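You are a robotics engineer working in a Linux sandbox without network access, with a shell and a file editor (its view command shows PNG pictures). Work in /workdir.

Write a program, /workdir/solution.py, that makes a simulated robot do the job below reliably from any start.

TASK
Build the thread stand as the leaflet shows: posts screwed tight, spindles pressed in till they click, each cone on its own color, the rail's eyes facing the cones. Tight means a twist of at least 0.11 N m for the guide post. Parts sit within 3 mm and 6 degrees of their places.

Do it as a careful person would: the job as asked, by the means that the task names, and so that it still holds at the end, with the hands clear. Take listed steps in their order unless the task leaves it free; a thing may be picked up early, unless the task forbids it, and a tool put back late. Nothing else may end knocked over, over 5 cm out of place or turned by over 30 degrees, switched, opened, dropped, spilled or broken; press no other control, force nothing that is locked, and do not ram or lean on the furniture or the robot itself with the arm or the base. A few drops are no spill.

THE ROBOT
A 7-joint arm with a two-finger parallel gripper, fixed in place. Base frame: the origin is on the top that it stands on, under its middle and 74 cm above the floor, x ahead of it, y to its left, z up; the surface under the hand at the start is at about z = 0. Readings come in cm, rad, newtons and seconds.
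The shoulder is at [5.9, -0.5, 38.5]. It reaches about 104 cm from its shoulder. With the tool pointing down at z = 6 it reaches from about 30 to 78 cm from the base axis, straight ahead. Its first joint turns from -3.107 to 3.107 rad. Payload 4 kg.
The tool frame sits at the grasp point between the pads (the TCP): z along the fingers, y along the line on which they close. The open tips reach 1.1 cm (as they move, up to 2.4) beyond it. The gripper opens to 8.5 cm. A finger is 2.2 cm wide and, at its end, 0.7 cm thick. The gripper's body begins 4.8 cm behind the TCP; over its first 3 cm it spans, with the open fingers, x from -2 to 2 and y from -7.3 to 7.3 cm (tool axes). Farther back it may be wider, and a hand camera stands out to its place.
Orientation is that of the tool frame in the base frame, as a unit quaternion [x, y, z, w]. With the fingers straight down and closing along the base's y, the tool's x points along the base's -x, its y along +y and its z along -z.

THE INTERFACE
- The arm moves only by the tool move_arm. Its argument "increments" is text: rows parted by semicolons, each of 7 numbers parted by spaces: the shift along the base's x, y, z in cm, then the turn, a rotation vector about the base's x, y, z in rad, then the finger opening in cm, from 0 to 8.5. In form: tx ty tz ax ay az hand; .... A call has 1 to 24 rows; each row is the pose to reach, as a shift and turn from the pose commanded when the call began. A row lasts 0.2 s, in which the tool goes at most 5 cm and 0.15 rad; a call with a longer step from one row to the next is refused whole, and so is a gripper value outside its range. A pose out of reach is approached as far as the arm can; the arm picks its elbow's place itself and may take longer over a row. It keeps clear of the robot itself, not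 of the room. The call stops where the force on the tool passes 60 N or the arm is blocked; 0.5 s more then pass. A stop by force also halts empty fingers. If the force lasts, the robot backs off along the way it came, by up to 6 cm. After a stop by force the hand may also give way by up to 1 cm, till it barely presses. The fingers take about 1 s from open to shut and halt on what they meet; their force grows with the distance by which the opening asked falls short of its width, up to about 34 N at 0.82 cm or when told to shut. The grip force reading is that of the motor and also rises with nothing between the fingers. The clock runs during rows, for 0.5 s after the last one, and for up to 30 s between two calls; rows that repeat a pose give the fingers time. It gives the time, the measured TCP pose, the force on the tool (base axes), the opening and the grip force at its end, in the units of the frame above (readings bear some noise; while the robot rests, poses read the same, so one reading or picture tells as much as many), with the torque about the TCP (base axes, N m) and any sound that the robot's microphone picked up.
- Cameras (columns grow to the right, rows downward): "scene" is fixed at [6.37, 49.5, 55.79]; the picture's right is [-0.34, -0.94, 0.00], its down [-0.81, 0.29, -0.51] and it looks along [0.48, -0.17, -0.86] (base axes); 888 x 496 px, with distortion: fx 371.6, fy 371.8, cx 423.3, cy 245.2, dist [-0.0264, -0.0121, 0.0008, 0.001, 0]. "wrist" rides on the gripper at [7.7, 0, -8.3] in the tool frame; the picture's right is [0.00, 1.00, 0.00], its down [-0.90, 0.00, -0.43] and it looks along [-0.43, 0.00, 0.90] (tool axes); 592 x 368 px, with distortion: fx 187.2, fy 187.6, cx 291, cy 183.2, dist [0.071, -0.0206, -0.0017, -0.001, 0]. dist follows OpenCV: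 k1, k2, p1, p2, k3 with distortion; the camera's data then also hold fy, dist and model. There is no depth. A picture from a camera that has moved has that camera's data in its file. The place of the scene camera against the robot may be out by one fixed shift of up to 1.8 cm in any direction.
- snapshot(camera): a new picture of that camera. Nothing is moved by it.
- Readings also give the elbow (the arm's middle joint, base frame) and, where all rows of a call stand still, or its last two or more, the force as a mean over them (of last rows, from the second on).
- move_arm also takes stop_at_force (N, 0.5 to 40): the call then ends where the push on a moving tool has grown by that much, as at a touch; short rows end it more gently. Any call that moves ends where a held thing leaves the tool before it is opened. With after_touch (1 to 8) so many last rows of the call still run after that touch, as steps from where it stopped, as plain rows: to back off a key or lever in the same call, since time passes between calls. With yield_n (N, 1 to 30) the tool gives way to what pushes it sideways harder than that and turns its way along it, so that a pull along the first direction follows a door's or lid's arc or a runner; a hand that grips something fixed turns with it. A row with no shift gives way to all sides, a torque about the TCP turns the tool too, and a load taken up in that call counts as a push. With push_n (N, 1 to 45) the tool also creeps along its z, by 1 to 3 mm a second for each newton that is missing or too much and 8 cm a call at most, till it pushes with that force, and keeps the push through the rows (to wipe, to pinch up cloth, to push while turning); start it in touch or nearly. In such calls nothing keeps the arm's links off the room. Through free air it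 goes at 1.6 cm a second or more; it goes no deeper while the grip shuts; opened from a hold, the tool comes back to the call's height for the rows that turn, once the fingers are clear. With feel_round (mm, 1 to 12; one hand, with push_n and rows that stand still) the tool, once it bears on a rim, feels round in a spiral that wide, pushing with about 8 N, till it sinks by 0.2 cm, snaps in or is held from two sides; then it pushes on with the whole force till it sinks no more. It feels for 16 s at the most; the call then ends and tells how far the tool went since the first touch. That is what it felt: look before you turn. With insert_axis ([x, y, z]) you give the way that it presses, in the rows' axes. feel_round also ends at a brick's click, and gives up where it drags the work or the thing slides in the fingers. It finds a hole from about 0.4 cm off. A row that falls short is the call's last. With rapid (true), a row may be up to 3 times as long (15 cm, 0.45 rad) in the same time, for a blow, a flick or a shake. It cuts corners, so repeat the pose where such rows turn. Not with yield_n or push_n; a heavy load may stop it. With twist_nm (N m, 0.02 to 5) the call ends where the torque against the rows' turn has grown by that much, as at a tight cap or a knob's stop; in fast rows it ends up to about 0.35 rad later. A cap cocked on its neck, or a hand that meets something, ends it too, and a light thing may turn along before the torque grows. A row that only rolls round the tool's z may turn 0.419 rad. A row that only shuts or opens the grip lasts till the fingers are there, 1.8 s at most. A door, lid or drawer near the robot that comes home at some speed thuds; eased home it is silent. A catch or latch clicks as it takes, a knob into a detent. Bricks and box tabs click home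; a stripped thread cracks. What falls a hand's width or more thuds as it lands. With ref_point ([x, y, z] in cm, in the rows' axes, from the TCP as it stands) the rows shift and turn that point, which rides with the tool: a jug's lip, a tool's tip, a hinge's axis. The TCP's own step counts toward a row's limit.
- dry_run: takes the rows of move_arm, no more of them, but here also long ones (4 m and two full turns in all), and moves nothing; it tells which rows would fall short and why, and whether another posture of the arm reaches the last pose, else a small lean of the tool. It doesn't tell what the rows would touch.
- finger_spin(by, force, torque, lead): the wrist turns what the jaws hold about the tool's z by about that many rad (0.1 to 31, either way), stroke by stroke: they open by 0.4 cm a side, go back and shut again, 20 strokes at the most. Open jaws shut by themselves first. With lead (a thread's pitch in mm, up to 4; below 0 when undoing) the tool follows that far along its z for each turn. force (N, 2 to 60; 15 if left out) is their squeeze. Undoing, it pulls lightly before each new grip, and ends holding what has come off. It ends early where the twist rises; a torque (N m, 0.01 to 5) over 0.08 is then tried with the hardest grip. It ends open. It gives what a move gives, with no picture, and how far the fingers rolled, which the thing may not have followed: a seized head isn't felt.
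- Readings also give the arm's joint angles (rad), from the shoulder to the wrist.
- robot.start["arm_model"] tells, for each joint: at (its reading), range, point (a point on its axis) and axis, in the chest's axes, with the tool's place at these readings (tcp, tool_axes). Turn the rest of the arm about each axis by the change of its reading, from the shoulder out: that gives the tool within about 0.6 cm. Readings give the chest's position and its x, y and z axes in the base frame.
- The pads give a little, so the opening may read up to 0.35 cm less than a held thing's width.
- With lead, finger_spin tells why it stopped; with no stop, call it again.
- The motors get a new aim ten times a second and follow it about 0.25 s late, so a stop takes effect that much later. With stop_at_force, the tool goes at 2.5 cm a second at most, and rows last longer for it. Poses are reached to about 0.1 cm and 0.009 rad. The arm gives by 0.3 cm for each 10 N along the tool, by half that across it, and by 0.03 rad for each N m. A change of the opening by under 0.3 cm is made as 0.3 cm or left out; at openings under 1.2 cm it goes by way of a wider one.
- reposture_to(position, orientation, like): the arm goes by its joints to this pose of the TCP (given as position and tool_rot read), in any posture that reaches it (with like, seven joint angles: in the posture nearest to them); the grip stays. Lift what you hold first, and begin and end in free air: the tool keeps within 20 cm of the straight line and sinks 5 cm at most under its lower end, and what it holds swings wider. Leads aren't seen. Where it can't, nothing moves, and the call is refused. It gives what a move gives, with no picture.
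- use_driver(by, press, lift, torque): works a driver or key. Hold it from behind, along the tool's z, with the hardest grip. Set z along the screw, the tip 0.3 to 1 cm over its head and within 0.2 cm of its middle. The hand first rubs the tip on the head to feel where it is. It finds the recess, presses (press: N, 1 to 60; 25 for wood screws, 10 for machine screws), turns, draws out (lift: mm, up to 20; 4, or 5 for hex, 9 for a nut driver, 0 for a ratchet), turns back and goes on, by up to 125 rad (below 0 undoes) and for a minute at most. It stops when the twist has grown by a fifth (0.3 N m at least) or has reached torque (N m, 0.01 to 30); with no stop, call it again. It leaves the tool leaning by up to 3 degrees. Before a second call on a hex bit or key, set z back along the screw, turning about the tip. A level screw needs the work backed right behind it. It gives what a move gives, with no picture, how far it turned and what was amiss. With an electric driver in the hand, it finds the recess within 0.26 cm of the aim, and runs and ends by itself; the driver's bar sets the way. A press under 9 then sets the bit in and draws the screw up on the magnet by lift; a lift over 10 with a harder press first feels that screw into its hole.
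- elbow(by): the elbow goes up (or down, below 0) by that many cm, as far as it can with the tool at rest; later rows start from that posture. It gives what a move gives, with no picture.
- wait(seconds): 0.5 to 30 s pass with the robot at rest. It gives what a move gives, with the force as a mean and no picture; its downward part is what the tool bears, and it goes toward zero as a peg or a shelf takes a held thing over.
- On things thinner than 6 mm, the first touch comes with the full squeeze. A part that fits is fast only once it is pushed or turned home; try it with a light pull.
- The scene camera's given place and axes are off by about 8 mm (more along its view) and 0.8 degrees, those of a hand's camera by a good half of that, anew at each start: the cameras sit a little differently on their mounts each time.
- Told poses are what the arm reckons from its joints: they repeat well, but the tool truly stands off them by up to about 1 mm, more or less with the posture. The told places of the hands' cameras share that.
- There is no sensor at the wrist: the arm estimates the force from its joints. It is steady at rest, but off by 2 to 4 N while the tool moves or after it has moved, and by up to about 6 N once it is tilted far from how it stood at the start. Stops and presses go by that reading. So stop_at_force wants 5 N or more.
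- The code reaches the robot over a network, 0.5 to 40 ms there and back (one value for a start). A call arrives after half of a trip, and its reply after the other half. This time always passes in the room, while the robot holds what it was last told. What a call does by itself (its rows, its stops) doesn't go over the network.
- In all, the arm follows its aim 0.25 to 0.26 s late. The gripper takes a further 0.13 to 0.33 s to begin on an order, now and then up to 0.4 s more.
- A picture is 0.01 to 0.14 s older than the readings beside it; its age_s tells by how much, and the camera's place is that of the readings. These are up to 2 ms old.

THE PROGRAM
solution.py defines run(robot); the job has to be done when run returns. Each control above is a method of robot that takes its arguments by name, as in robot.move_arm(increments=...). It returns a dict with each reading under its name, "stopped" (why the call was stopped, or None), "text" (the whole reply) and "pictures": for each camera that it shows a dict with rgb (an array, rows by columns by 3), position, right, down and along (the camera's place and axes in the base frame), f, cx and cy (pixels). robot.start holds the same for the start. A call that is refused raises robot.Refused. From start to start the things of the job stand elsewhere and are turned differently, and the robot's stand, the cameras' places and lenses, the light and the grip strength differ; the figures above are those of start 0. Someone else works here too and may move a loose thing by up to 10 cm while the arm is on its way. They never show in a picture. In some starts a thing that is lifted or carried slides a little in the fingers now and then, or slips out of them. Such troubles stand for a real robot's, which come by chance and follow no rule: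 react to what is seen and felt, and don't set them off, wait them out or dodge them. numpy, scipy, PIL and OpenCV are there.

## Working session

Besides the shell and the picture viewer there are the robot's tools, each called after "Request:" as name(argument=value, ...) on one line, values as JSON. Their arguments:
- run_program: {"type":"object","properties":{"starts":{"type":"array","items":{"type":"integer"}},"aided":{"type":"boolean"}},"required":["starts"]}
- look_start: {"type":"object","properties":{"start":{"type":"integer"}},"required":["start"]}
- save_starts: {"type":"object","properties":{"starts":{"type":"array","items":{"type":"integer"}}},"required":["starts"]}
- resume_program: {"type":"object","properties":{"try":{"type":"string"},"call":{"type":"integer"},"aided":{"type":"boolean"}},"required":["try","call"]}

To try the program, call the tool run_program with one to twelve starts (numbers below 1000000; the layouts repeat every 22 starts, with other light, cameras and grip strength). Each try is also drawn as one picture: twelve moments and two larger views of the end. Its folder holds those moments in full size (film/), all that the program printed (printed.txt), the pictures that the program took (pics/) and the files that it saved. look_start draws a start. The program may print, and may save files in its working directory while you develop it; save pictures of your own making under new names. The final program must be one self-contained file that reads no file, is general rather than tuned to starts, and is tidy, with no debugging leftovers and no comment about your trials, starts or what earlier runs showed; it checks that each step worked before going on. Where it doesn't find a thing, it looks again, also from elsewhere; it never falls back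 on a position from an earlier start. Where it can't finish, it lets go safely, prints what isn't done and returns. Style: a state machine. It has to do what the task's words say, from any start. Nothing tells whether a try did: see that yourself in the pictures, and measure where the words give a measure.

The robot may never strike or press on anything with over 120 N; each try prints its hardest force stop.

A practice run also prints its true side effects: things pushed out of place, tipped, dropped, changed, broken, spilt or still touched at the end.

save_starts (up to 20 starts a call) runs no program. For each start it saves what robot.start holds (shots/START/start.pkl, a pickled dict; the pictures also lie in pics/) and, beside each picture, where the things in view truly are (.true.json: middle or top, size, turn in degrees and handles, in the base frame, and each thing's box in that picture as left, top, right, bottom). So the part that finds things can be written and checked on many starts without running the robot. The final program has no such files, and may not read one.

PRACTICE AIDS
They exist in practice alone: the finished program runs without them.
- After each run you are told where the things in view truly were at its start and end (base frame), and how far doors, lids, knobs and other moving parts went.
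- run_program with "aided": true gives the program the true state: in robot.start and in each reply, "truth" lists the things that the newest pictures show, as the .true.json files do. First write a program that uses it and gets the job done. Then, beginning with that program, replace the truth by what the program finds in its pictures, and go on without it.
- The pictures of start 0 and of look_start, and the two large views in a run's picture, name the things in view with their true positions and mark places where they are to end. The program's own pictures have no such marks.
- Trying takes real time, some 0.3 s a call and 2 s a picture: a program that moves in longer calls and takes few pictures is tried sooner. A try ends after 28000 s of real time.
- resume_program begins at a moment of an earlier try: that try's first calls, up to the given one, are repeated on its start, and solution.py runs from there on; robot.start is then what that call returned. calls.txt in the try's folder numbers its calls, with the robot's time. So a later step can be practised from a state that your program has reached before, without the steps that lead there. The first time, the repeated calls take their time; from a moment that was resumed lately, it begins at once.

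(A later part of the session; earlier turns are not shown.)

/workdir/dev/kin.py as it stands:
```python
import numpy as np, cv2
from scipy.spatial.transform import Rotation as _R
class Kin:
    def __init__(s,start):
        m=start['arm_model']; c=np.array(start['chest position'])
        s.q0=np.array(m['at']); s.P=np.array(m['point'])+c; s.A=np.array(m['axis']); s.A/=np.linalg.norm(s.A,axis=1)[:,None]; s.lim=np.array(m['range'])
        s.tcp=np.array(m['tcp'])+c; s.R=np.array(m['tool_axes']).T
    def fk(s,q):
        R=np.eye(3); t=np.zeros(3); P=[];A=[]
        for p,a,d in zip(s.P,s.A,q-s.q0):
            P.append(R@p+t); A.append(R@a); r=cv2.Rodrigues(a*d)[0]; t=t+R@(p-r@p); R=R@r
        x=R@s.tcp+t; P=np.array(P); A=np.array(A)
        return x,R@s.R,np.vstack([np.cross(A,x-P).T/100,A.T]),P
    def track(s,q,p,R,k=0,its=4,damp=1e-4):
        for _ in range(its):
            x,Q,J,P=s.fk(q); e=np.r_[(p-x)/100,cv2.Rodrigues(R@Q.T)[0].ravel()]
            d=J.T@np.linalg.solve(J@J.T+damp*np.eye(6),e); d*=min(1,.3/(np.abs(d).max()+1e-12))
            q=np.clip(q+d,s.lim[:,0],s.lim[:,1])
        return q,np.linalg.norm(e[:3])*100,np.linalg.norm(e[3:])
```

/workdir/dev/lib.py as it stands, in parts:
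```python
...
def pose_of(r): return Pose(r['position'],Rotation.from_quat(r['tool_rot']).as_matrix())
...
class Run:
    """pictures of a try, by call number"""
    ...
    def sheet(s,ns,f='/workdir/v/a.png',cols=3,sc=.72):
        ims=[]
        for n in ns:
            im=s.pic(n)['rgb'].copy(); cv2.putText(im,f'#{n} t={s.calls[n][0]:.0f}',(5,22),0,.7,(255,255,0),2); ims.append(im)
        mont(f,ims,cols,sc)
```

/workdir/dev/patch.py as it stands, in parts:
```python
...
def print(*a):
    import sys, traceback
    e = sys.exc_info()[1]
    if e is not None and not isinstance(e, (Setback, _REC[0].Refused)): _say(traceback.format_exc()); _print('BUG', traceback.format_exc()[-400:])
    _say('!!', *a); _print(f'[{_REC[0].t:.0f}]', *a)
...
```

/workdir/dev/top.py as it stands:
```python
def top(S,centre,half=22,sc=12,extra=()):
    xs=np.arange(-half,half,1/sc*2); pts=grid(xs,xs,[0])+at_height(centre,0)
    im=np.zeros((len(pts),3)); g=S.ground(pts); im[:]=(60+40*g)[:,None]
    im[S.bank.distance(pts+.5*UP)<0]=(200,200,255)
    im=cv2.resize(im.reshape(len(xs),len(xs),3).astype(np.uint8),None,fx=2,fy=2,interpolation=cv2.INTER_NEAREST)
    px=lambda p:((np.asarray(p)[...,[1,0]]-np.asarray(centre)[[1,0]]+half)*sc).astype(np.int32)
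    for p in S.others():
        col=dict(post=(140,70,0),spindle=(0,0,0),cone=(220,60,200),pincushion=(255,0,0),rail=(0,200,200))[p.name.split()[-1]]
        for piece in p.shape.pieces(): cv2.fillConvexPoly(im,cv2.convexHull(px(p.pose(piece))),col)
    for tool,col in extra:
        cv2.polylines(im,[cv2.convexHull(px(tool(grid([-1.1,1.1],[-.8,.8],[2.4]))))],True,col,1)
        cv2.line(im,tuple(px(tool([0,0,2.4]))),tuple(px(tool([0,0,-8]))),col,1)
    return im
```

```bash
cd /workdir && cat dev/patch.py; cat dev/mock.py
```

```text
# ================= DEV ONLY =================
import pickle as _pk, time as _tm
np.set_printoptions(suppress=True, precision=2, linewidth=200)
_LIMIT = 1300
_NM = {'post': 'guide post', 'spindle': 'cone spindle', 'cone': 'quilting cone', 'pincushion': 'round pincushion', 'rail': 'thread guide rail'}
class _Out(BaseException): pass
class _Rec:
    def __init__(s, r):
        s.r = r; s.Refused = r.Refused; s.start = r.start; s.log = [('start', {}, s.slim(r.start))]; s.truth = []; s.n = 0; s.job = None; s.t = 0; s.real = {}; s.text = []
    def slim(s, d):
        d = dict(d)
        if d.get('pictures'): d['pictures'] = {k: {**v, 'rgb': None} for k, v in d['pictures'].items()}
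        return d
    def __getattr__(s, name):
        def call(**kw):
            s.n += 1; t0 = _tm.time()
            if s.t > _LIMIT: raise _Out
            try: r = getattr(s.r, name)(**kw)
            except s.Refused as e:
                s.log.append((name, kw, str(e))); _say('   REFUSED', name, str(e)[:200]); raise
            s.real[name] = s.real.get(name, 0) + _tm.time() - t0
            s.log.append((name, kw, s.slim(r))); s.t = r.get('time_s') or s.t
            if name == 'snapshot': s.truth = r.get('truth') or []
            elif name == 'dry_run':
                if 'fall short' in r['text']: _say(f'   #{s.n} dry', r['text'][:160])
            elif r['stopped'] or r.get('heard') or len(kw) > 1 or abs(r['contact_force'][2]) > 7 or name != 'move_arm':
                o = {k[:6]: v for k, v in kw.items() if k not in ('increments', 'insert_axis')}
                _say(f'   #{s.n}', name[:6], o, r['position'], 'F', r['contact_force'], 'w', r['grip_width'], (r['stopped'] or '')[:60], r.get('heard') or '', r.get('fingers rolled') or '')
            return r
        return call
_LINES = []; _print = print
def _say(*a): _LINES.append(' '.join(map(str, a)))
def print(*a):
    import sys, traceback
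    e = sys.exc_info()[1]
    if e is not None and not isinstance(e, (Setback, _REC[0].Refused)): _say(traceback.format_exc()); _print('BUG', traceback.format_exc()[-400:])
    _say('!!', *a); _print(f'[{_REC[0].t:.0f}]', *a)
_REC = [None]
def _err(p):
    if p.pose is None: return 'none'
    c = p.middle + (p.pose.R[:, 0] * 1.05 if p.shape is RAIL else 0)
    T = [t for t in _REC[0].truth if t['name'] == _NM[p.name.split()[-1]]]
    tilt = np.arccos(np.clip(p.pose.axis[2], -1, 1)) / DEG
    if not T: return f'at {c} tilt {tilt:.1f}'
    t = min(T, key=lambda t: np.linalg.norm(c - t['centre']))
    return f"at {c} err {c - t['centre']} tilt {tilt:.1f}/{t.get('tilt')}" + (f" yaw {bearing(p.pose.axis) / DEG:.1f}/{t.get('yaw')}" if tilt > 45 else '')
def _wrap(cls, name, after):
    f = getattr(cls, name)
    def g(*a, **k):
        r = f(*a, **k); after(r, *a, **k); return r
    g.__name__ = name; setattr(cls, name, g)
def _patch():
    depth = [0]
    for n in [n for n in vars(Job) if not n.startswith('_') and n not in ('run', 'height', 'find_parts', 'withdraw', 'measure_in_hand', 'look_round', 'seen_seated', 'locate')]:
        def mk(f, n):
            def g(s, *a):
                _say(f'== {n} #{_REC[0].n} t={_REC[0].t:.0f} {s.part.name if s.part else ""} q={np.round(s.arm.joints, 1)[2:]}'); return f(s, *a)
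            g.__name__ = n; return g
        setattr(Job, n, mk(getattr(Job, n), n))
    f0 = Scene.search
    def srch(s, p, *a, **k):
        depth[0] += 1; r = f0(s, p, *a, **k); depth[0] -= 1; _say('   search', p.name, r, _err(p)); return r
    Scene.search = srch
    _wrap(Scene, 'measure', lambda r, s, p, v, rough=False: depth[0] or _say(f'   measure #{_REC[0].n} {p.name} q={r:.2f}', _err(p)))
    _wrap(Scene, 'measure_held', lambda r, s, p, t, v: _say(f'   held #{_REC[0].n} q={r:.2f} slid', t.local(p.middle) - _REC[0].job.arm.grip(UP * p.shape.length / 2), rotvec((t.inverse() @ p.pose).R @ _REC[0].job.arm.grip.R.T) / DEG, _err(p)))
    def tb(r, s, v):
        T = [t for t in _REC[0].truth if 'base' in t['name']]
        _say('   base', r, s.base.p, f'{s.base.yaw / DEG:.2f}', T and s.base([*BOARD_MIDDLE, -.7]) - T[0]['centre'])
    _wrap(Scene, 'track_base', tb)
    _wrap(Scene, 'is_missing', lambda r, s, p, v: r and _say('   missing', p.name, _err(p)))
    _wrap(Job, 'calibrate_closely', lambda r, s: tb(list(map(float, np.round(s.scene.mount, 4))), s.scene, 0))
    _wrap(Planner, 'stroke', lambda r, s, p: _say('   stroke', r and f'{r[0].p} by {r[2].p - r[1].p} veer {wrap(bearing(r[2].p - r[1].p) - bearing(r[1].p - r[0].p)) / DEG:.0f} turn {wrap(r[0].yaw - bearing(r[1].p - r[0].p)) / DEG:.0f} tilt {tilt_of(r[0]) / DEG:.0f} roll {s.arm.roll(r[0]) / DEG:.0f}'))
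    _wrap(Job, 'make_plan', lambda r, s: s.plan and _say(f'   plan roll {s.arm.roll(s.plan.pick) / DEG:.0f} tilt {tilt_of(s.plan.pick) / DEG:.0f} hold {s.plan.grip.inverse().p}', s.plan.goal and f'-> seated {s.plan.seated} {s.plan.goal.p} roll {s.arm.roll(s.plan.goal @ s.plan.grip.inverse()) / DEG:.0f} tilt {tilt_of(s.plan.goal @ s.plan.grip.inverse()) / DEG:.0f}'))
    _wrap(Job, 'sink', lambda r, s: _say(f'   sunk -> {r.__name__} h={s.height():.2f} off', s.scene.base.local(s.part.pose.p)[:2] - s.seat.place))
    _wrap(Job, 'seen_seated', lambda r, s: _say(f'   seated {r} off', (s.scene.base.local(s.part.middle)[:2] - s.seat.place).round(2)))
    _wrap(Job, 'accept', lambda r, s: _print(f'{s.part.name.split()[0][:5]}@{_REC[0].t:.0f}', end=' '))
def run(robot):
    if _REC[0] is None: _patch()
    rec = _REC[0] = _Rec(robot); job = rec.job = Job(rec); t0 = _tm.time(); del _LINES[:]
    try: job.run()
    except _Out: _print('OUT OF TIME')
    finally:
        if type(robot).__name__ != 'World':
            _pk.dump(rec.log, open('log.pkl', 'wb')); open('trace.txt', 'w').write('\n'.join(_LINES))
        _print(f'real {_tm.time() - t0:.0f}s cpu {_tm.process_time():.0f}s calls {rec.n} robot {rec.t:.0f}', {k: int(v) for k, v in rec.real.items()})
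"""Kinematic mock: python3 dev/mock.py layout seed slip_prob [v]"""
import sys; sys.path.insert(0,'/workdir/dev')
exec(open("/workdir/dev/lib.py").read())
DS=[0,1,2,8,12,15,17,18,23,26,31,33]
import copy, traceback
from kin import Kin
CAM=Pose(CAMERA,np.column_stack([[0,1,0],unit(np.array([-.9,0,-.43])),unit(np.array([-.43,0,.9]))]))
W=None
import os; SLIDE=float(os.environ.get("SLIDE",0)); STAY=float(os.environ.get("STAY",0)); ROLL=float(os.environ.get("ROLL",0))
class View:
    def __init__(s,picture,mount,tool=None,opening=None):
        s.pose=tool@CAM if tool else Pose([6.4,49.5,55.8],np.column_stack([[-.34,-.94,0],[-.81,.29,-.51],[.48,-.17,-.86]])); s.tool=tool
        s.state=[(p,p.pose) for p in W.S.parts]
    def sees(s,pt):
        q=s.pose.local(pt); return q[2]>1 and abs(q[0]/q[2])<1.45 and abs(q[1]/q[2])<.9
def noisy(pose,sd=.05): return pose.shifted(W.rng.normal(0,sd,3))
def truths(part,views):
    for v in views[::-1]:
        for p,pose in v.state:
            if p.name==part.name and v.sees(pose(UP*p.shape.length/2)): yield pose
def as_seen(part,pose,like=None):
    if part.shape is RAIL:
        if like is not None and like.axis@pose.axis<0: pose=turned_over(pose)
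        return noisy(pose)
    ref=like or along(pose.p,pose.axis)
    return noisy(Pose(pose.p,swing(ref.axis,pose.axis)@ref.R))
mid=lambda part,pose:pose(UP*part.shape.length/2)
def m_search(s,part,views,near=None,radius=np.inf):
    part.pose=None
    for pose in truths(part,views):
        if all(np.linalg.norm(o.middle-mid(part,pose))>1.5 for o in s.others(part) if o.name==part.name) and (near is None or np.linalg.norm((mid(part,pose)-near)[:2])<radius):
            part.pose=as_seen(part,pose); return True
    return False
def m_measure(s,part,views,rough=False):
    for pose in truths(part,views):
        if np.linalg.norm(mid(part,pose)-part.middle)<(2 if rough else 1) and abs(pose.axis@part.pose.axis)>.95:
            part.pose=as_seen(part,pose,part.pose); return .8
    return .1
def m_held(s,part,tool,view):
    if W.held: part.pose=as_seen(part,W.held.pose,part.pose); return .7
    return .1
def m_missing(s,part,view):
    return view.sees(part.middle) and np.linalg.norm(part.middle-view.pose.p)<50 and not any(np.linalg.norm(mid(part,p)-part.middle)<3 for p in truths(part,[view]))
def m_track(s,views):
    if any(v.sees(W.S.base.p) for v in views): s.move_base(W.S.base.shifted(W.rng.normal(0,.02,3)*[1,1,0])); return True
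    return False
Scene.search,Scene.measure,Scene.measure_held,Scene.is_missing,Scene.track_base=m_search,m_measure,m_held,m_missing,m_track
Scene.classify=lambda s,v:None; Scene.learn_colour=lambda s,v:None
search_base=lambda v,m,r:(W.S.base,.9); search_mat=lambda v,m:(W.S.mat,.9); search_bank=lambda v,m:W.S.bank
calibrate=lambda v,b:(np.zeros(6),W.S.base,.1)
def square(p,tool,y):
    if p.shape is not RAIL: return y
    k=int(abs(p.pose.R[:,1]@tool.R[:,1])>.7); n=p.pose.R[:,k]*np.sign(p.pose.R[:,k]@tool.R[:,1]); R=swing(n,tool.R[:,1]); c=p.middle
    p.pose=Pose(c+R@(p.pose.p-c),R@p.pose.R); return tool.local(c)[1]+np.array([-1,1])*RAIL.half[k]
class World:
    mock=1
    class Refused(Exception): pass
    def __init__(s,lay,seed,slip):
        s.rng=np.random.default_rng(seed*100+lay); s.slip=slip; s.t=0; s.held=None; s.width=8.5; s.heard=None; s.F=0; s.mingap=(9,''); s.events=[]
        S=s.S=pickle.load(open(f'/workdir/dev/world{lay}.pkl','rb'))
        s.S=Scene(); s.S.base=Pose(*S['base']); s.S.mat=Pose(*S['mat']); s.S.bank=Bank(s.S.mat,*S['bank']); s.S.surveyed=True
        for p,q in zip(s.S.parts,S['parts']): p.pose=Pose(*q)
        s.S.add_holder(s.S.posts); s.S.add_holder(s.S.spindles)
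        s.start=dict(S['start']); s.tool=s.aim=pose_of(s.start); s.q=np.array(s.start['joint angles']); s.K=Kin(s.start); s.q=s.K.track(s.q,s.tool.p,s.tool.R)[0]; s.dry=0; s.minq6=9
        s.kin=Arm(s,s.S); s.seats=seats_of(s.S); s.fast=set()
    def reply(s,stopped=None,**k):
        r=dict(time_s=s.t,position=list(np.round(s.tool.p+s.rng.normal(0,.03,3),2)),tool_rot=list(Rotation.from_matrix(s.tool.R).as_quat()),contact_force=[0,0,round(s.F,1)],grip_width=round(s.width,2),stopped=stopped,heard=s.heard,text='',**k)
        r['joint angles']=list(s.q); s.heard=None; return r
    def snapshot(s,camera):
        return dict(pictures={camera:dict(rgb=np.zeros((2,2,3),np.uint8))},truth=[dict(name=_NM[p.name.split()[-1]],centre=p.middle+(p.pose.R[:,0]*1.05 if p.shape is RAIL else 0),tilt=round(angle_between(p.pose.axis,UP)/DEG)) for p in s.S.parts])
    def parse(s,inc,limit):
        rows=np.array([r.split() for r in inc.split(';')],float); assert 1<=len(rows)<=24,len(rows)
        poses=[Pose(s.aim.p+r[:3],rot(r[3:6])@s.aim.R) for r in rows]
        for a,b in zip([s.aim]+poses,poses):
            if limit and (np.linalg.norm(a.p-b.p)>5 or np.linalg.norm(rotvec(a.R@b.R.T))>.15): s.events.append('REFUSED'); raise s.Refused('step too long')
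        return poses,rows[:,6]
    def dry_run(s,increments):
        poses,_=s.parse(increments,False); q=s.q; bad=False; s.dry+=1; a=s.aim
        for p in poses:
            n=int(np.linalg.norm(rotvec(p.R@a.R.T))/.15)+1
            for t in np.arange(1,n+1)/n: q,e,f=s.K.track(q,a.p+t*(p.p-a.p),rot(t*rotvec(p.R@a.R.T))@a.R,its=5)
            a=p; bad|=e>.3 or f>.02
        return dict(text='rows fall short' if bad else 'ok')
    def floor_gap(s,part,pose):
        """height of a part over its support, and the seat it is in"""
        S=s.S; loc=S.base.inverse()@pose; best=None
        for seat in s.seats:
            if seat.shape is RAIL and part.shape is RAIL:
                h=np.array(sorted(loc(RAIL.hole_centres),key=lambda h:h[0])); off=np.linalg.norm(h[:,:2]-STUDS,axis=1).max(); z=h[:,2].min()-.65
                if off<1.2 and z>14: return z-(seat.home if off<.12 or z<15.7 else seat.entry),seat
            elif part.name==seat.parts[0].name and pose.axis[2]>.99:
                off=np.linalg.norm(loc.p[:2]-seat.place); tol={POST:.15,SPINDLE:.08,CUSHION:.12}.get(part.shape,.4)
                if off<.9: return loc.p[2]-((seat.home-.15*(part in s.fast and part.shape is SPINDLE)) if off<tol or loc.p[2]<seat.entry-.3 else seat.entry),seat
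        if pose.axis[2]>.98:
            g=float(S.ground(pose.p)); return pose.p[2]-g+(1.4 if g==HOLDER_TOP and part.shape in(POST,SPINDLE) else 0),None
        b=part.shape.balls(); c=pose(b[:,:3]); return (c[:,2]-b[:,3]-S.ground(c)).min(),None
    def drop(s,part,msg):
        for _ in range(300):
            c=part.middle+s.rng.normal(0,4,3); lying=s.rng.random()<(.95 if part.shape in(POST,SPINDLE,RAIL) else .6) or part.shape is RAIL
            if lying:
                o,a=s.S.lying(part.shape,c[None],heading(s.rng.uniform(0,7))[None]); pose=along(o[0],a[0])
                if part.shape is RAIL and s.rng.random()<.5: pose=pose@level([0,0,0],np.pi)
            else: pose=Pose(at_height(c,s.S.ground(c)))
            b=part.shape.balls()
            if s.S.clearance(pose(b[:,:3])+.12*UP,b[:,3],[part],10)>0: break
        if lying and s.rng.random()<ROLL:
            side=unit(np.cross(UP,pose.axis))*s.rng.choice([-.1,.1]); g=s.S.ground(pose(b[:,:3])).min(); cand=pose
            for _ in range(150):
                cand=cand.shifted(side); c=cand(b[:,:3])
                if s.S.ground(c).min()<g: break
                if (s.S.room(c,g,part)-b[:,3]).min()<0.02: pose=cand.shifted(-side); msg+=' rolled'; break
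        part.pose=pose; s.events.append(f'{msg} {part.name} {"lying" if lying else "up"} z{part.middle[2]:.1f}'); _say('   WORLD',s.events[-1],part.middle)
    def fingers(s,want):
        if s.held and want>s.width+.2:
            p,s.held=s.held,None; gap,seat=s.floor_gap(p,p.pose)
            if os.environ.get('TRIAL') and .5<p.pose.axis[2]<.95: y=bearing(p.pose.axis); p.pose=s.S.laid(p.shape,p.pose,p.pose.p+heading(y)*p.shape.length/2,y)
            elif gap>1.2 or (not seat and p.upright and p.shape in(POST,SPINDLE) and s.S.ground(p.pose.p)!=HOLDER_TOP): s.drop(p,'DROPPED')
            else:
                p.pose=p.pose.shifted(-gap*UP)
                if seat and 'cone' in p.name and p.pose.p[2]<4.3: p.pose=Pose(at_height(s.S.base([*seat.place,0]),p.pose.p[2]),p.pose.R)
        if want<s.width and not s.held:
            for p in s.S.parts:
                pts=s.tool(grid([-1,0,1],np.arange(-4.2,4.2,.05),[-1,0,1,1.8])); inside=p.distance(pts)<=.001
                if inside.any():
                    y=s.tool.local(pts[inside])[:,1]
                    if want<np.ptp(y) and np.abs(y).max()<s.width/2+.1:
                        y=square(p,s.tool,y); p.pose=p.pose.shifted(-s.tool.R[:,1]*(y.max()+y.min())/2); s.held=p; s.grip=s.tool.inverse()@p.pose; s.width=np.ptp(y); s.z0=s.tool.p[2]; s.will=s.rng.random()<s.slip; s.when=s.rng.uniform(2,40); s.went=0; s.stay=s.rng.random()<STAY and s.rng.choice([2.1,3.4]); break
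        if not s.held: s.width=want
    def move_arm(s,increments,stop_at_force=None,push_n=None,feel_round=None,insert_axis=None):
        poses,hands=s.parse(increments,True); s.t+=.5; s.fingers(hands[0]); F0=s.F
        if feel_round and s.held:
            s.t+=10; gap,seat=s.floor_gap(s.held,s.held.pose); off=(s.S.base([*seat.place,0])-s.held.pose.p)*[1,1,0] if seat else UP
            if np.linalg.norm(off)<.35:
                s.tool=s.aim=s.tool.shifted(off); s.tool=s.aim=s.tool.shifted(-s.floor_gap(s.held,s.tool@s.grip)[0]*UP); s.held.pose=s.tool@s.grip
                return s.reply('it sank and bears again')
            return s.reply()
        for goal in poses:
            a=s.aim; n=int(np.linalg.norm(goal.p-a.p)/(.1 if stop_at_force else 1))+1; s.t+=.2
            for t in np.arange(1,n+1)/n:
                last=s.tool; s.aim=s.tool=Pose(a.p+t*(goal.p-a.p),rot(t*rotvec(goal.R@a.R.T))@a.R); s.F=0
                if t==1:
                    s.q,e,f=s.K.track(s.q,s.tool.p,s.tool.R,its=6); s.minq6=min(s.minq6,s.q[5])
                    if e>.3 or f>.02: s.events.append(f'OUT OF REACH {_REC[0].n} {s.q.round(1)}')
                if s.held:
                    p=s.held
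                    if s.stay and p not in s.fast and s.tool.p[2]>last.p[2] and s.tool.p[2]-s.z0<s.stay and (p.upright or 'cone' in p.name) and p.shape is not CUSHION:
                        s.grip=s.tool.inverse()@p.pose; s.events.append(f'stay {p.name}')
                    elif s.went>.3: s.stay=0
                    gap,seat=s.floor_gap(p,s.tool@s.grip)
                    if p in s.fast: gap=(s.tool@s.grip).p[2]-p.pose.p[2]; s.tool=s.tool.shifted(-gap*UP); s.F=-18*gap
                    elif gap<0: s.tool=s.tool.shifted(-gap*UP); s.F=-18*gap
                    if seat and p.shape is SPINDLE and s.F>25 and p not in s.fast and (s.tool@s.grip).p[2]-s.S.base.p[2]<-1: s.fast.add(p); s.heard='snap'
                    p.pose=s.tool@s.grip; s.went+=np.linalg.norm(s.tool.p-last.p)
                    if s.will and s.went>s.when and gap>1.5 and s.rng.random()<SLIDE:
                        s.will=False; d=min(s.rng.uniform(.5,3.2),gap-.1,3.2 if p.shape in (POST,SPINDLE) or 'cone' in p.name else .8)
                        s.grip=s.tool.inverse()@p.pose.shifted(-d*UP); p.pose=s.tool@s.grip; s.events.append(f'slide {p.name} {d:.1f}')
                    if s.will and s.went>s.when and gap>1.5:
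                        s.held=None; s.width=0; s.drop(p,'slip'); s.aim=s.tool; return s.reply('the held thing left the tool')
                    if s.F>60 or stop_at_force and s.F-F0>stop_at_force: s.aim=s.tool; s.F=0; return s.reply('the force on the tool changed')
                if not s.held and s.width<.1 and stop_at_force:
                    b=hand_balls(0); c=s.tool(b[:,:3])
                    for o in s.S.others():
                        if (o.distance(c)-b[:,3]).min()<0:
                            d=s.tool.p-last.p
                            if o.upright or abs(d[2])>.03: s.events.append(f'HIT {o.name}'); s.aim=s.tool=last; return s.reply('the force on the tool changed')
                            ends=o.pose(np.outer([0,o.shape.length],UP)); k=np.argmin(np.linalg.norm(ends-s.tool.p,axis=1)); e=ends[k]; ax=unit((ends[1-k]-e)*[1,1,0])
                            if np.linalg.norm((e-s.tool.p)[:2])<3.2:
                                R=rot(-UP*(d@np.cross(UP,ax))/o.shape.length); o.pose=Pose(e+R@(o.pose.p-e),R@o.pose.R)
                            o.pose=o.pose.shifted(d*[1,1,0]); m=o.middle
                            if s.S.ground(m)<m[2]-3.2 or s.S.ground(m)<m[2]-1.2 and o.shape.r.max()<1: o.pose=s.S.laid(o.shape,o.pose,m,bearing(o.pose.axis))
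                            if s.events[-1:]!=[f'shove {o.name}']: s.events.append(f'shove {o.name}')
                if t==1:
                    b=hand_balls(s.width); c=s.tool(b[:,:3]); r=b[:,3]
                    for o in s.S.others(s.held):
                        g=(o.distance(c)-r).min()
                        if s.held and not(seat and (o.shape is SPINDLE or o.shape is POST and p.shape is RAIL)):
                            own=p.shape.balls(); g=min(g,(o.distance(p.pose(own[:,:3]))-own[:,3]).min())
                        if g<s.mingap[0] and s.width>.1: s.mingap=(round(float(g),2),o.name,_REC[0].n)
                    g=min((c[:,2]-r-s.S.ground(c)).min(),(s.S.bank.distance(c)-r).min())
                    if g<s.mingap[0]: s.mingap=(round(float(g),2),'ground',_REC[0].n)
        return s.reply()
    def finger_spin(s,by,lead,torque):
        p=s.held; s.t+=120; s.held=None; s.width+=.8
        if p and s.floor_gap(p,p.pose)[1] and p.pose.p[2]-s.S.base.p[2]<.6:
            d=s.S.base.p[2]-p.pose.p[2]; p.pose=p.pose.shifted(d*UP); s.tool=s.aim=s.tool.shifted(d*UP); s.fast.add(p)
            return s.reply('the twist at the wrist rose to the torque asked for',**{'fingers rolled':25 if d<-.2 else .5})
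        if p: s.drop(p,'SPUN OFF')
        return s.reply('the grip shut on nothing',**{'fingers rolled':1})
    def elbow(s,by):
        for _ in range(60):
            if abs(s.q[2])<.25: break
            n=np.linalg.svd(s.K.fk(s.q)[2])[2][-1]; q,e,f=s.K.track(s.q-.05*n*np.sign(n[2]*s.q[2]),s.tool.p,s.tool.R)
            if e>.1 or f>.01: break
            s.q=q
        s.t+=4; return s.reply()
_src=open('/workdir/dev/patch.py').read().replace('_LIMIT = 1300','_LIMIT = 4000'); exec(_src)
if os.environ.get("TRIAL"): exec(open("/workdir/dev/trial.py").read())
exec(open('/workdir/dev/top.py').read()); IMS=[]
def _dump(r,s,p):
    im=top(s.scene,p.middle,16,9,[(r[0],(0,255,0)),(r[2],(255,255,0))] if r else []); cv2.putText(im,f'{W.lay} t{_REC[0].t:.0f}',(4,16),0,.5,(255,255,0)); IMS.append(im)
    pickle.dump(dict(lay=W.lay,parts=[(q.pose.p,q.pose.R) for q in s.scene.parts],part=s.scene.parts.index(p),tool=(s.arm.tool.p,s.arm.tool.R),q=s.arm.joints),open(f'/tmp/stroke_{W.lay}_{_REC[0].t:.0f}.pkl','wb'))
    mont('/workdir/v/strokes.png',IMS[-24:],6)
_wrap(Planner,'stroke',_dump)
def one(lay,seed,slip,verbose=False):
    global W
    W=World(lay,seed,slip); W.lay=lay; _print(f'--- layout {lay} seed {seed}')
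    try: run(W)
    except Exception: _print("".join(traceback.format_exc().splitlines(True)[-7:]))
    bad=[seat.name for seat in W.seats if not any(seat.holds(p,W.S.base) and (p in W.fast or p.shape not in(POST,SPINDLE)) for p in seat.parts)]
    _print('RESULT',lay,seed,'OK' if not bad else f'FAIL {len(bad)} {bad[0]}','gap',W.mingap,'dry',W.dry,f'q6 {W.minq6:.2f}',[e for i,e in enumerate(W.events) if e not in W.events[i-1:i]])
    open(f'/tmp/mock_{lay}_{seed}.txt','w').write('\n'.join(_LINES))
if __name__=='__main__':
    for lay in (sorted(DS) if sys.argv[1]=='all' else map(int,sys.argv[1].split(','))): one(lay,int(sys.argv[2]),float(sys.argv[3]))
```

```bash
cd /workdir && python3 - <<'E'
exec(open('dev/lib.py').read())
R=Run('022_start6')
for n in range(160,len(R.L)):
    name,kw,r=R.L[n]
    if isinstance(r,dict) and 'position' in r:
        P=pose_of(r); print(n,name,r['position'],'axis',P.axis,'w',r['grip_width'],'F',r['contact_force'],r['stopped'], np.round(r['joint angles'],2), (kw.get('increments') or '').split(';')[-1])
    else: print(n,name,str(r)[:200])
E
ls runs/022_start6 runs/022_start6/film | head -30
```

```text
160 dry_run {'stopped': None, 'text': 'every row is in reach', 'every row is in reach': '', 'truth': [{'name': 'thread stand base', 'centre': [42.8, 38.2, 3.2], 'size': [33.0, 13.0, 3.8], 'yaw': -41.0, 'tilt': 0,
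161 move_arm [52.56, 46.55, 8.48] axis [ 0.329 -0.494 -0.805] w 1.0 F [-0.1, -1.2, -1.8] None [ 1.21  1.53  1.04  0.45 -0.45  1.56 -0.54] -14.8739 15.5371 -2.3956 -0.4911 -0.3875 -0.7369 0.0000
162 snapshot {'stopped': None, 'text': 'taken', 'taken': '', 'truth': [{'name': 'thread stand base', 'centre': [42.8, 38.2, 3.2], 'size': [33.0, 13.0, 3.8], 'yaw': -41.0, 'tilt': 0, 'foot_top_z': [1.3, 5.1]}, {'na
163 move_arm [52.57, 46.6, 8.5] axis [ 0.317 -0.499 -0.807] w 1.0 F [-0.4, -2.0, -2.0] None [ 1.19  1.54  1.03  0.4  -0.45  1.6  -0.55] -0.0319 0.1002 0.0178 0.0015 0.0078 -0.0050 0.0000
164 move_arm [52.52, 46.58, 6.33] axis [ 0.315 -0.499 -0.807] w 1.0 F [-1.9, -1.2, 0.0] stopped in row 12: the force on the tool changed by as much as was asked; the commanded pose now lies on the row's line, as far along as the tool got [ 1.18  1.57  1.02  0.37 -0.45  1.58 -0.57] 0.0000 0.0000 -2.8456 0.0000 0.0000 0.0000 0.0000
165 move_arm [52.52, 46.58, 6.33] axis [ 0.315 -0.499 -0.807] w 2.35 F [-1.4, -0.8, -0.4] None [ 1.18  1.57  1.02  0.37 -0.45  1.58 -0.57] 0.0000 0.0000 0.0000 0.0000 0.0000 0.0000 2.3000
166 move_arm [52.25, 47.04, 7.1] axis [ 0.317 -0.499 -0.807] w 2.35 F [-0.4, -1.7, -1.4] None [ 1.17  1.57  1.02  0.34 -0.45  1.61 -0.58] -0.3153 0.4993 0.8070 0.0000 0.0000 0.0000 2.3000
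167 move_arm [52.25, 47.05, 7.1] axis [ 0.315 -0.499 -0.807] w 3.65 F [-0.5, -1.8, -1.4] None [ 1.17  1.57  1.02  0.34 -0.45  1.62 -0.58] 0.0000 0.0000 0.0000 0.0000 0.0000 0.0000 3.6500
168 move_arm [52.08, 47.37, 7.52] axis [ 0.317 -0.499 -0.807] w 3.65 F [-1.1, -1.9, -1.5] None [ 1.17  1.57  1.02  0.31 -0.45  1.63 -0.59] -0.1124 0.2203 0.3665 0.0000 0.0000 0.0000 3.6500
169 move_arm [52.09, 47.33, 7.49] axis [ 0.315 -0.499 -0.807] w 4.97 F [-0.8, -1.9, -1.4] None [ 1.17  1.57  1.02  0.31 -0.45  1.63 -0.59] 0.0000 0.0000 0.0000 0.0000 0.0000 0.0000 4.9500
170 move_arm [51.97, 47.62, 7.88] axis [ 0.317 -0.499 -0.807] w 4.97 F [-1.1, -1.7, -0.9] None [ 1.16  1.57  1.02  0.29 -0.45  1.65 -0.59] -0.1600 0.2800 0.3900 0.0000 0.0000 0.0000 4.9500
runs/022_start6:
calls.txt
film
film.png
log.pkl
pics
printed.txt
solution.py
trace.txt

runs/022_start6/film:
00_0s.png
01_13s.png
02_56s.png
03_77s.png
04_93s.png
05_112s.png
06_127s.png
07_152s.png
08_181s.png
09_217s.png
10_255s.png
11_295s.png
```

```bash
cd /workdir && grep -n -B3 -A3 "met something" runs/022_start1/trace.txt | cut -c1-220 | head -60; grep -n -B4 -A1 "met something" runs/022_start2/trace.txt | cut -c1-220 | head -30; grep -n -B4 -A1 "met something" runs/022_start7/trace.txt | cut -c1-220 | head -30
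```

```text
134-== shove #224 t=364 guide post q=[ 0.3  2.2 -1.4  0.6 -0.8]
135-   stroke [44.41 23.03  4.14] by [-4.    0.01  0.  ] veer 45 turn -180 tilt 14 roll -45
136-   #228 move_a {'stop_a': 10} [44.27, 23.02, 5.5] F [0.7, -1.1, 0.4] w 0.0 stopped in row 8: the force on the tool changed by as much a  
137:!! shove: the hand met something on its way to the guide post
138-== recover #228 t=376 guide post q=[ 0.4  1.8 -0.8  0.7 -0.5]
139-== let_down #228 t=376 guide post q=[ 0.4  1.8 -0.8  0.7 -0.5]
140-== inspect #230 t=378 guide post q=[ 0.4  1.8 -0.8  0.8 -0.5]
--
144-== shove #240 t=390 guide post q=[ 0.3  2.2 -1.4  0.6 -0.7]
145-   stroke [43.57 23.86  4.14] by [-4.    0.01  0.  ] veer 45 turn -0 tilt 14 roll 56
146-   #245 move_a {'stop_a': 10} [43.59, 23.8, 5.79] F [2.7, 1.6, 2.7] w 0.0 stopped in row 8: the force on the tool changed by as much a  
147:!! shove: the hand met something on its way to the guide post
148-== recover #245 t=408 guide post q=[0.1 1.9 0.5 0.4 1.1]
149-== let_down #245 t=408 guide post q=[0.1 1.9 0.5 0.4 1.1]
150-== inspect #247 t=411 guide post q=[0.  1.9 0.5 0.5 1.1]
--
154-== shove #257 t=422 guide post q=[0.2 2.2 1.1 0.3 1. ]
155-   stroke [28.86 37.91  4.14] by [ 2.73 -6.45  0.  ] veer -22 turn -180 tilt 14 roll 44
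156-   #261 move_a {'stop_a': 10} [28.94, 37.97, 4.99] F [3.2, 0.1, 1.5] w 0.0 stopped in row 9: the force on the tool changed by as much a  
157:!! shove: the hand met something on its way to the guide post
158-== recover #261 t=433 guide post q=[-0.   1.8  0.5  0.6  0.7]
159-== let_down #261 t=433 guide post q=[-0.   1.8  0.5  0.6  0.7]
160-== inspect #263 t=436 guide post q=[-0.1  1.8  0.5  0.7  0.8]
--
164-== shove #273 t=447 guide post q=[0.  2.2 1.3 0.4 0.8]
165-   stroke [29.69 37.1   4.14] by [ 2.74 -6.44  0.  ] veer -22 turn 0 tilt 14 roll -55
166-   #278 move_a {'stop_a': 10} [29.73, 37.09, 4.81] F [-0.3, -1.6, 1.9] w 0.0 stopped in row 9: the force on the tool changed by as much a  
167:!! shove: the hand met something on its way to the guide post
168-== recover #278 t=466 guide post q=[ 0.1  1.9 -0.8  0.4 -0.9]
169-== let_down #278 t=466 guide post q=[ 0.1  1.9 -0.8  0.4 -0.9]
170-== inspect #280 t=468 guide post q=[ 0.1  1.9 -0.7  0.5 -0.9]
85-   measure #138 guide post q=0.66 at [47.05 47.99  2.08] err [-0.15 -0.11 -0.12] tilt 90.2/90 yaw -45.6/45.0
86-== shove #138 t=235 guide post q=[-0.6  1.5  1.2  0.9  1.4]
87-   stroke [54.2  40.71  3.95] by [-2.67  6.47  0.  ] veer -22 turn 0 tilt 0 roll 94
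88-   #142 move_a {'stop_a': 10} [54.24, 40.71, 5.61] F [-2.3, -0.8, 2.9] w 0.0 stopped in row 8: the force on the tool changed by as much a  
89:!! shove: the hand met something on its way to the guide post
90-== recover #142 t=247 guide post q=[-0.6  1.1  0.7  1.   1.3]
--
187-   base True [52.3  35.47  3.76] 134.28 [-0.09 -0.22 -0.14]
188-   measure #319 spindle q=0.59 at [36.22 49.42  2.01] err [-0.08 -0.18  0.01] tilt 94.0/93 yaw -148.4/-56.0
189-== grip #319 t=514 spindle q=[-0.1  0.9 -0.1  1.3 -0.4]
190-   #321 move_a {'stop_a': 12} [33.91, 47.93, 5.82] F [-1.7, -0.5, 1.3] w 1.93 stopped in row 9: the force on the tool changed by as much a  
191:!! grip: the hand met something on its way to the spindle
192-== recover #321 t=517 spindle q=[-0.1  1.  -0.1  1.3 -0.4]
128-   base True [42.82 40.99  3.89] 133.91 [ 0.03 -0.07 -0.01]
129-   measure #224 guide post q=0.64 at [50.53 42.33  2.19] err [-0.27  0.03 -0.01] tilt 90.0/90 yaw -41.0/-131.0
130-== grip #224 t=397 guide post q=[-0.1  1.1  0.1  0.9 -1.5]
131-   #226 move_a {'stop_a': 12} [54.14, 39.19, 5.59] F [-1.1, -1.9, 1.5] w 3.63 stopped in row 10: the force on the tool changed by as much   
132:!! grip: the hand met something on its way to the guide post
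133-== recover #226 t=400 guide post q=[-0.1  1.1  0.1  0.9 -1.5]
--
163-   base True [42.83 40.96  3.89] 134.10 [ 0.04 -0.11 -0.01]
164-   measure #282 guide post q=0.76 at [50.8  42.15  2.18] err [ 0.   -0.15 -0.02] tilt 89.9/90 yaw -41.0/-131.0
165-== grip #282 t=491 guide post q=[-0.8  0.8  0.4  1.3  1.7]
166-   #284 move_a {'stop_a': 12} [54.98, 38.63, 5.63] F [0.2, -0.9, -0.7] w 3.67 stopped in row 10: the force on the tool changed by as much   
167:!! grip: the hand met something on its way to the guide post
168-== recover #284 t=494 guide post q=[-0.8  0.9  0.5  1.2  1.7]
```

```bash
cd /workdir && python3 dev/shoves.py 022 2>&1 | cut -c1-200 | head -60; cat dev/top.py; cat /tmp/s1.py
```

```text
022_start0
   SIDEPUSH spindle holder 3.72736609020222
   FREED 0
   SIDEPUSH guide post base 2.9610606244356
   FREED 0
   SIDEPUSH spindle holder 3.06210877378144
      #166 spindle by 2.2/3.3  veer -62 turn -90 tilt 0 roll -60 z4.0 -> moved 0.7/0.3 turned 11
      #185 spindle by 2.0/3.5  veer -62 turn 0 tilt 14 roll 66 z4.1 -> moved 0.2/0.1 turned 0
      #203 spindle by 3.0/2.7  veer -45 turn 90 tilt 0 roll 128 z4.0 -> moved 2.7/1.0 turned 12
   FREED 3
   SIDEPUSH spindle base 3.0376366360829135
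      #266 spindle by 10.2/4.1  veer -22 turn -90 tilt 14 roll 9 z4.1 -> moved 0.7/0.3 turned 3
      #285 spindle by 2.9/2.7  veer 45 turn 90 tilt 14 roll -1 z4.1 -> moved 1.3/0.0 turned 11
      #303 spindle by 2.0/3.4  veer 62 turn 0 tilt 0 roll -101 z4.0 -> moved 0.6/0.1 turned 1
      #321 spindle by 2.0/3.5  veer 62 turn 90 tilt 0 roll -11 z4.0 -> moved 0.8/0.1 turned -1
022_start1
   SIDEPUSH rail base 3.4834115023159575 Tr
      #76 rail by 10.2/4.1  veer -22 turn -90 tilt 14 roll 6 z4.1 -> moved 7.2/0.4 turned 3
      #96 rail by 4.9/5.0  veer 45 turn 90 tilt 0 roll -22 z4.0 -> moved 2.8/0.1 turned -0
      #114 rail by 10.2/4.2  veer -22 turn -90 tilt 0 roll 6 z4.0 -> moved 7.4/0.1 turned 2
   FREED 3
   SIDEPUSH spindle base 3.303387707587544 
   FREED 0
   SIDEPUSH guide post base 0.1359698134916
      #224 post by 2.8/2.8  veer 45 turn -180 tilt 14 roll -45 z4.1 -> moved 0.0/0.0 turned -0 #228 F [0.7, -1.1, 0.4]
      #240 post by 2.8/2.8  veer 45 turn -0 tilt 14 roll 56 z4.1 -> moved 0.0/0.0 turned -0 #245 F [2.7, 1.6, 2.7]
      #257 post by 6.5/2.6  veer -22 turn -180 tilt 14 roll 44 z4.1 -> moved 0.0/0.0 turned 0 #261 F [3.2, 0.1, 1.5]
      #273 post by 6.5/2.6  veer -22 turn 0 tilt 14 roll -55 z4.1 -> moved 0.0/0.0 turned 0 #278 F [-0.3, -1.6, 1.9]
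   FREED 4
   SIDEPUSH rail base 3.565317026767309 Tru
022_start2
   SIDEPUSH spindle base 3.155295798690946 
   FREED 0
   SIDEPUSH guide post base 6.0156249359212
      #119 post by 10.2/4.1  veer -22 turn -90 tilt 0 roll 7 z4.0 -> moved 2.8/0.0 turned 1
      #138 post by 6.5/2.7  veer -22 turn 0 tilt 0 roll 94 z4.0 -> moved 0.0/0.0 turned 0 #142 F [-2.3, -0.8, 2.9]
      #154 post by 6.5/2.7  veer -22 turn -90 tilt 0 roll 4 z4.0 -> moved 3.3/0.1 turned 1
   FREED 3
   SIDEPUSH spindle base 2.9618238684482403
      #217 spindle by 2.0/3.5  veer 62 turn 90 tilt 0 roll 69 z4.0 -> moved 0.6/0.2 turned 4
      #236 spindle by 2.0/3.4  veer 62 turn -90 tilt 0 roll -115 z4.0 -> moved 0.6/0.3 turned 5
   FREED 2
   SIDEPUSH rail base 3.5640453759444033 Tr
      #296 rail by 2.8/2.8  veer 45 turn -180 tilt 0 roll 76 z4.0 -> moved 3.3/0.8 turned 2
   FREED 1
   FREED 0
   SIDEPUSH guide post base -14.75680674658
022_start3
   SIDEPUSH rail base 3.5711288382861572 Tr
      #78 rail by 10.2/4.2  veer -22 turn -90 tilt 14 roll 5 z4.1 -> moved 7.2/0.4 turned 2
      #97 rail by 10.2/4.1  veer -22 turn -90 tilt 0 roll 2 z4.0 -> moved 7.3/0.0 turned 3
   FREED 2
   SIDEPUSH spindle base 4.309046386225643 
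      #160 spindle by 10.3/3.7  veer 22 turn 90 tilt 14 roll -6 z4.1 -> moved 2.0/0.5 turned 7
      #179 spindle by 10.3/4.0  veer 22 turn 90 tilt 0 roll -11 z4.0 -> moved 5.8/0.7 turned 9
   FREED 2
   SIDEPUSH guide post base 0.0464559228607
      # 242 post no stroke
      # 253 post no stroke
      # 264 post no stroke
def top(S,centre,half=22,sc=12,extra=()):
    xs=np.arange(-half,half,1/sc*2); pts=grid(xs,xs,[0])+at_height(centre,0)
    im=np.zeros((len(pts),3)); g=S.ground(pts); im[:]=(60+40*g)[:,None]
    im[S.bank.distance(pts+.5*UP)<0]=(200,200,255)
    im=cv2.resize(im.reshape(len(xs),len(xs),3).astype(np.uint8),None,fx=2,fy=2,interpolation=cv2.INTER_NEAREST)
    px=lambda p:((np.asarray(p)[...,[1,0]]-np.asarray(centre)[[1,0]]+half)*sc).astype(np.int32)
    for p in S.others():
        col=dict(post=(140,70,0),spindle=(0,0,0),cone=(220,60,200),pincushion=(255,0,0),rail=(0,200,200))[p.name.split()[-1]]
        for piece in p.shape.pieces(): cv2.fillConvexPoly(im,cv2.convexHull(px(p.pose(piece))),col)
    for tool,col in extra:
        cv2.polylines(im,[cv2.convexHull(px(tool(grid([-1.1,1.1],[-.8,.8],[2.4]))))],True,col,1)
        cv2.line(im,tuple(px(tool([0,0,2.4]))),tuple(px(tool([0,0,-8]))),col,1)
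    return im
exec(open('/workdir/dev/cases.py').read()); exec(open('/workdir/dev/top.py').read())
class Rb: pass
ims=[]
for run,n in (('021_start60',78),('021_start8',175),('021_start8',268)):
    C=cases(run); c=[c for c in C if c['n']<=n and c['kind']=='measure' and c['caller']=='locate'][-1]; S,p,vs=setup(c); p.pose=ortho(c['pose'])
    rb=Rb(); rb.start=RUNS[run].L[0][2]; arm=Arm(rb,S); arm.note(RUNS[run].reply(c['n'])); P=Planner(arm)
    t=time.time(); st=P.stroke(p); print(run,c['n'],report(c,p),time.time()-t, st and (st[0].p,st[1].p-st[0].p,tilt_of(st[0])/DEG,arm.roll(st[0])/DEG), st and arm.route.__name__)
    ims.append(top(S,p.middle,extra=[(st[0],(0,255,0)),(st[1],(255,255,0))] if st else []))
mont('/workdir/v/a.png',ims,3)
```

```bash
cd /workdir && python3 - <<'E'
exec(open('dev/lib.py').read())
R=Run('022_start1')
ns=[n for n in R.files if 215<n<265]; print(ns)
R.sheet(ns[:6],cols=2,sc=1.3)
for n in (223,):
    k=max(m for m in R.files if m<=n+1)
    for t in R.L[k][2]['truth']: print(t['name'],t['centre'],t.get('size'),t.get('yaw'),t.get('tilt'))
E
```

```text
[218, 221, 224, 234, 237, 240, 251, 254, 257]
thread stand base [37.4, 40.5, 3.2] [33.0, 13.0, 3.8] 135.0 0
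quilting cone [1.7, 77.0, 2.2] [5.4, 5.1, 9.4] 31.0 94
quilting cone [9.7, 60.2, 6.0] [5.4, 5.1, 9.4] -157.0 0
quilting cone [32.9, 73.3, 6.0] [5.4, 5.1, 9.4] 85.0 0
thread guide rail [35.6, 55.3, 2.0] [23.2, 4.5, 1.3] 140.0 0
round pincushion [20.2, 80.4, 3.4] [4.4, 4.4, 4.1] 100.0 0
cone spindle [62.5, 30.4, 5.6] [1.6, 1.6, 8.3] -45.0 0
cone spindle [57.3, 25.1, 5.6] [1.6, 1.6, 8.3] -45.0 0
cone spindle [27.4, 39.9, 2.0] [1.6, 1.6, 8.3] 41.0 93
guide post [64.7, 19.8, 9.3] [1.8, 1.8, 16.0] -45.0 0
guide post [36.8, 30.7, 2.2] [1.8, 1.8, 16.0] 45.0 90
thread stand project board [40.6, 43.7, 1.4] [88.0, 38.0, 2.7] 135.0 0
thread stand leaflet [12.2, 23.1, 13.3] [42.0, 19.3, 26.5] 125.0 0
```

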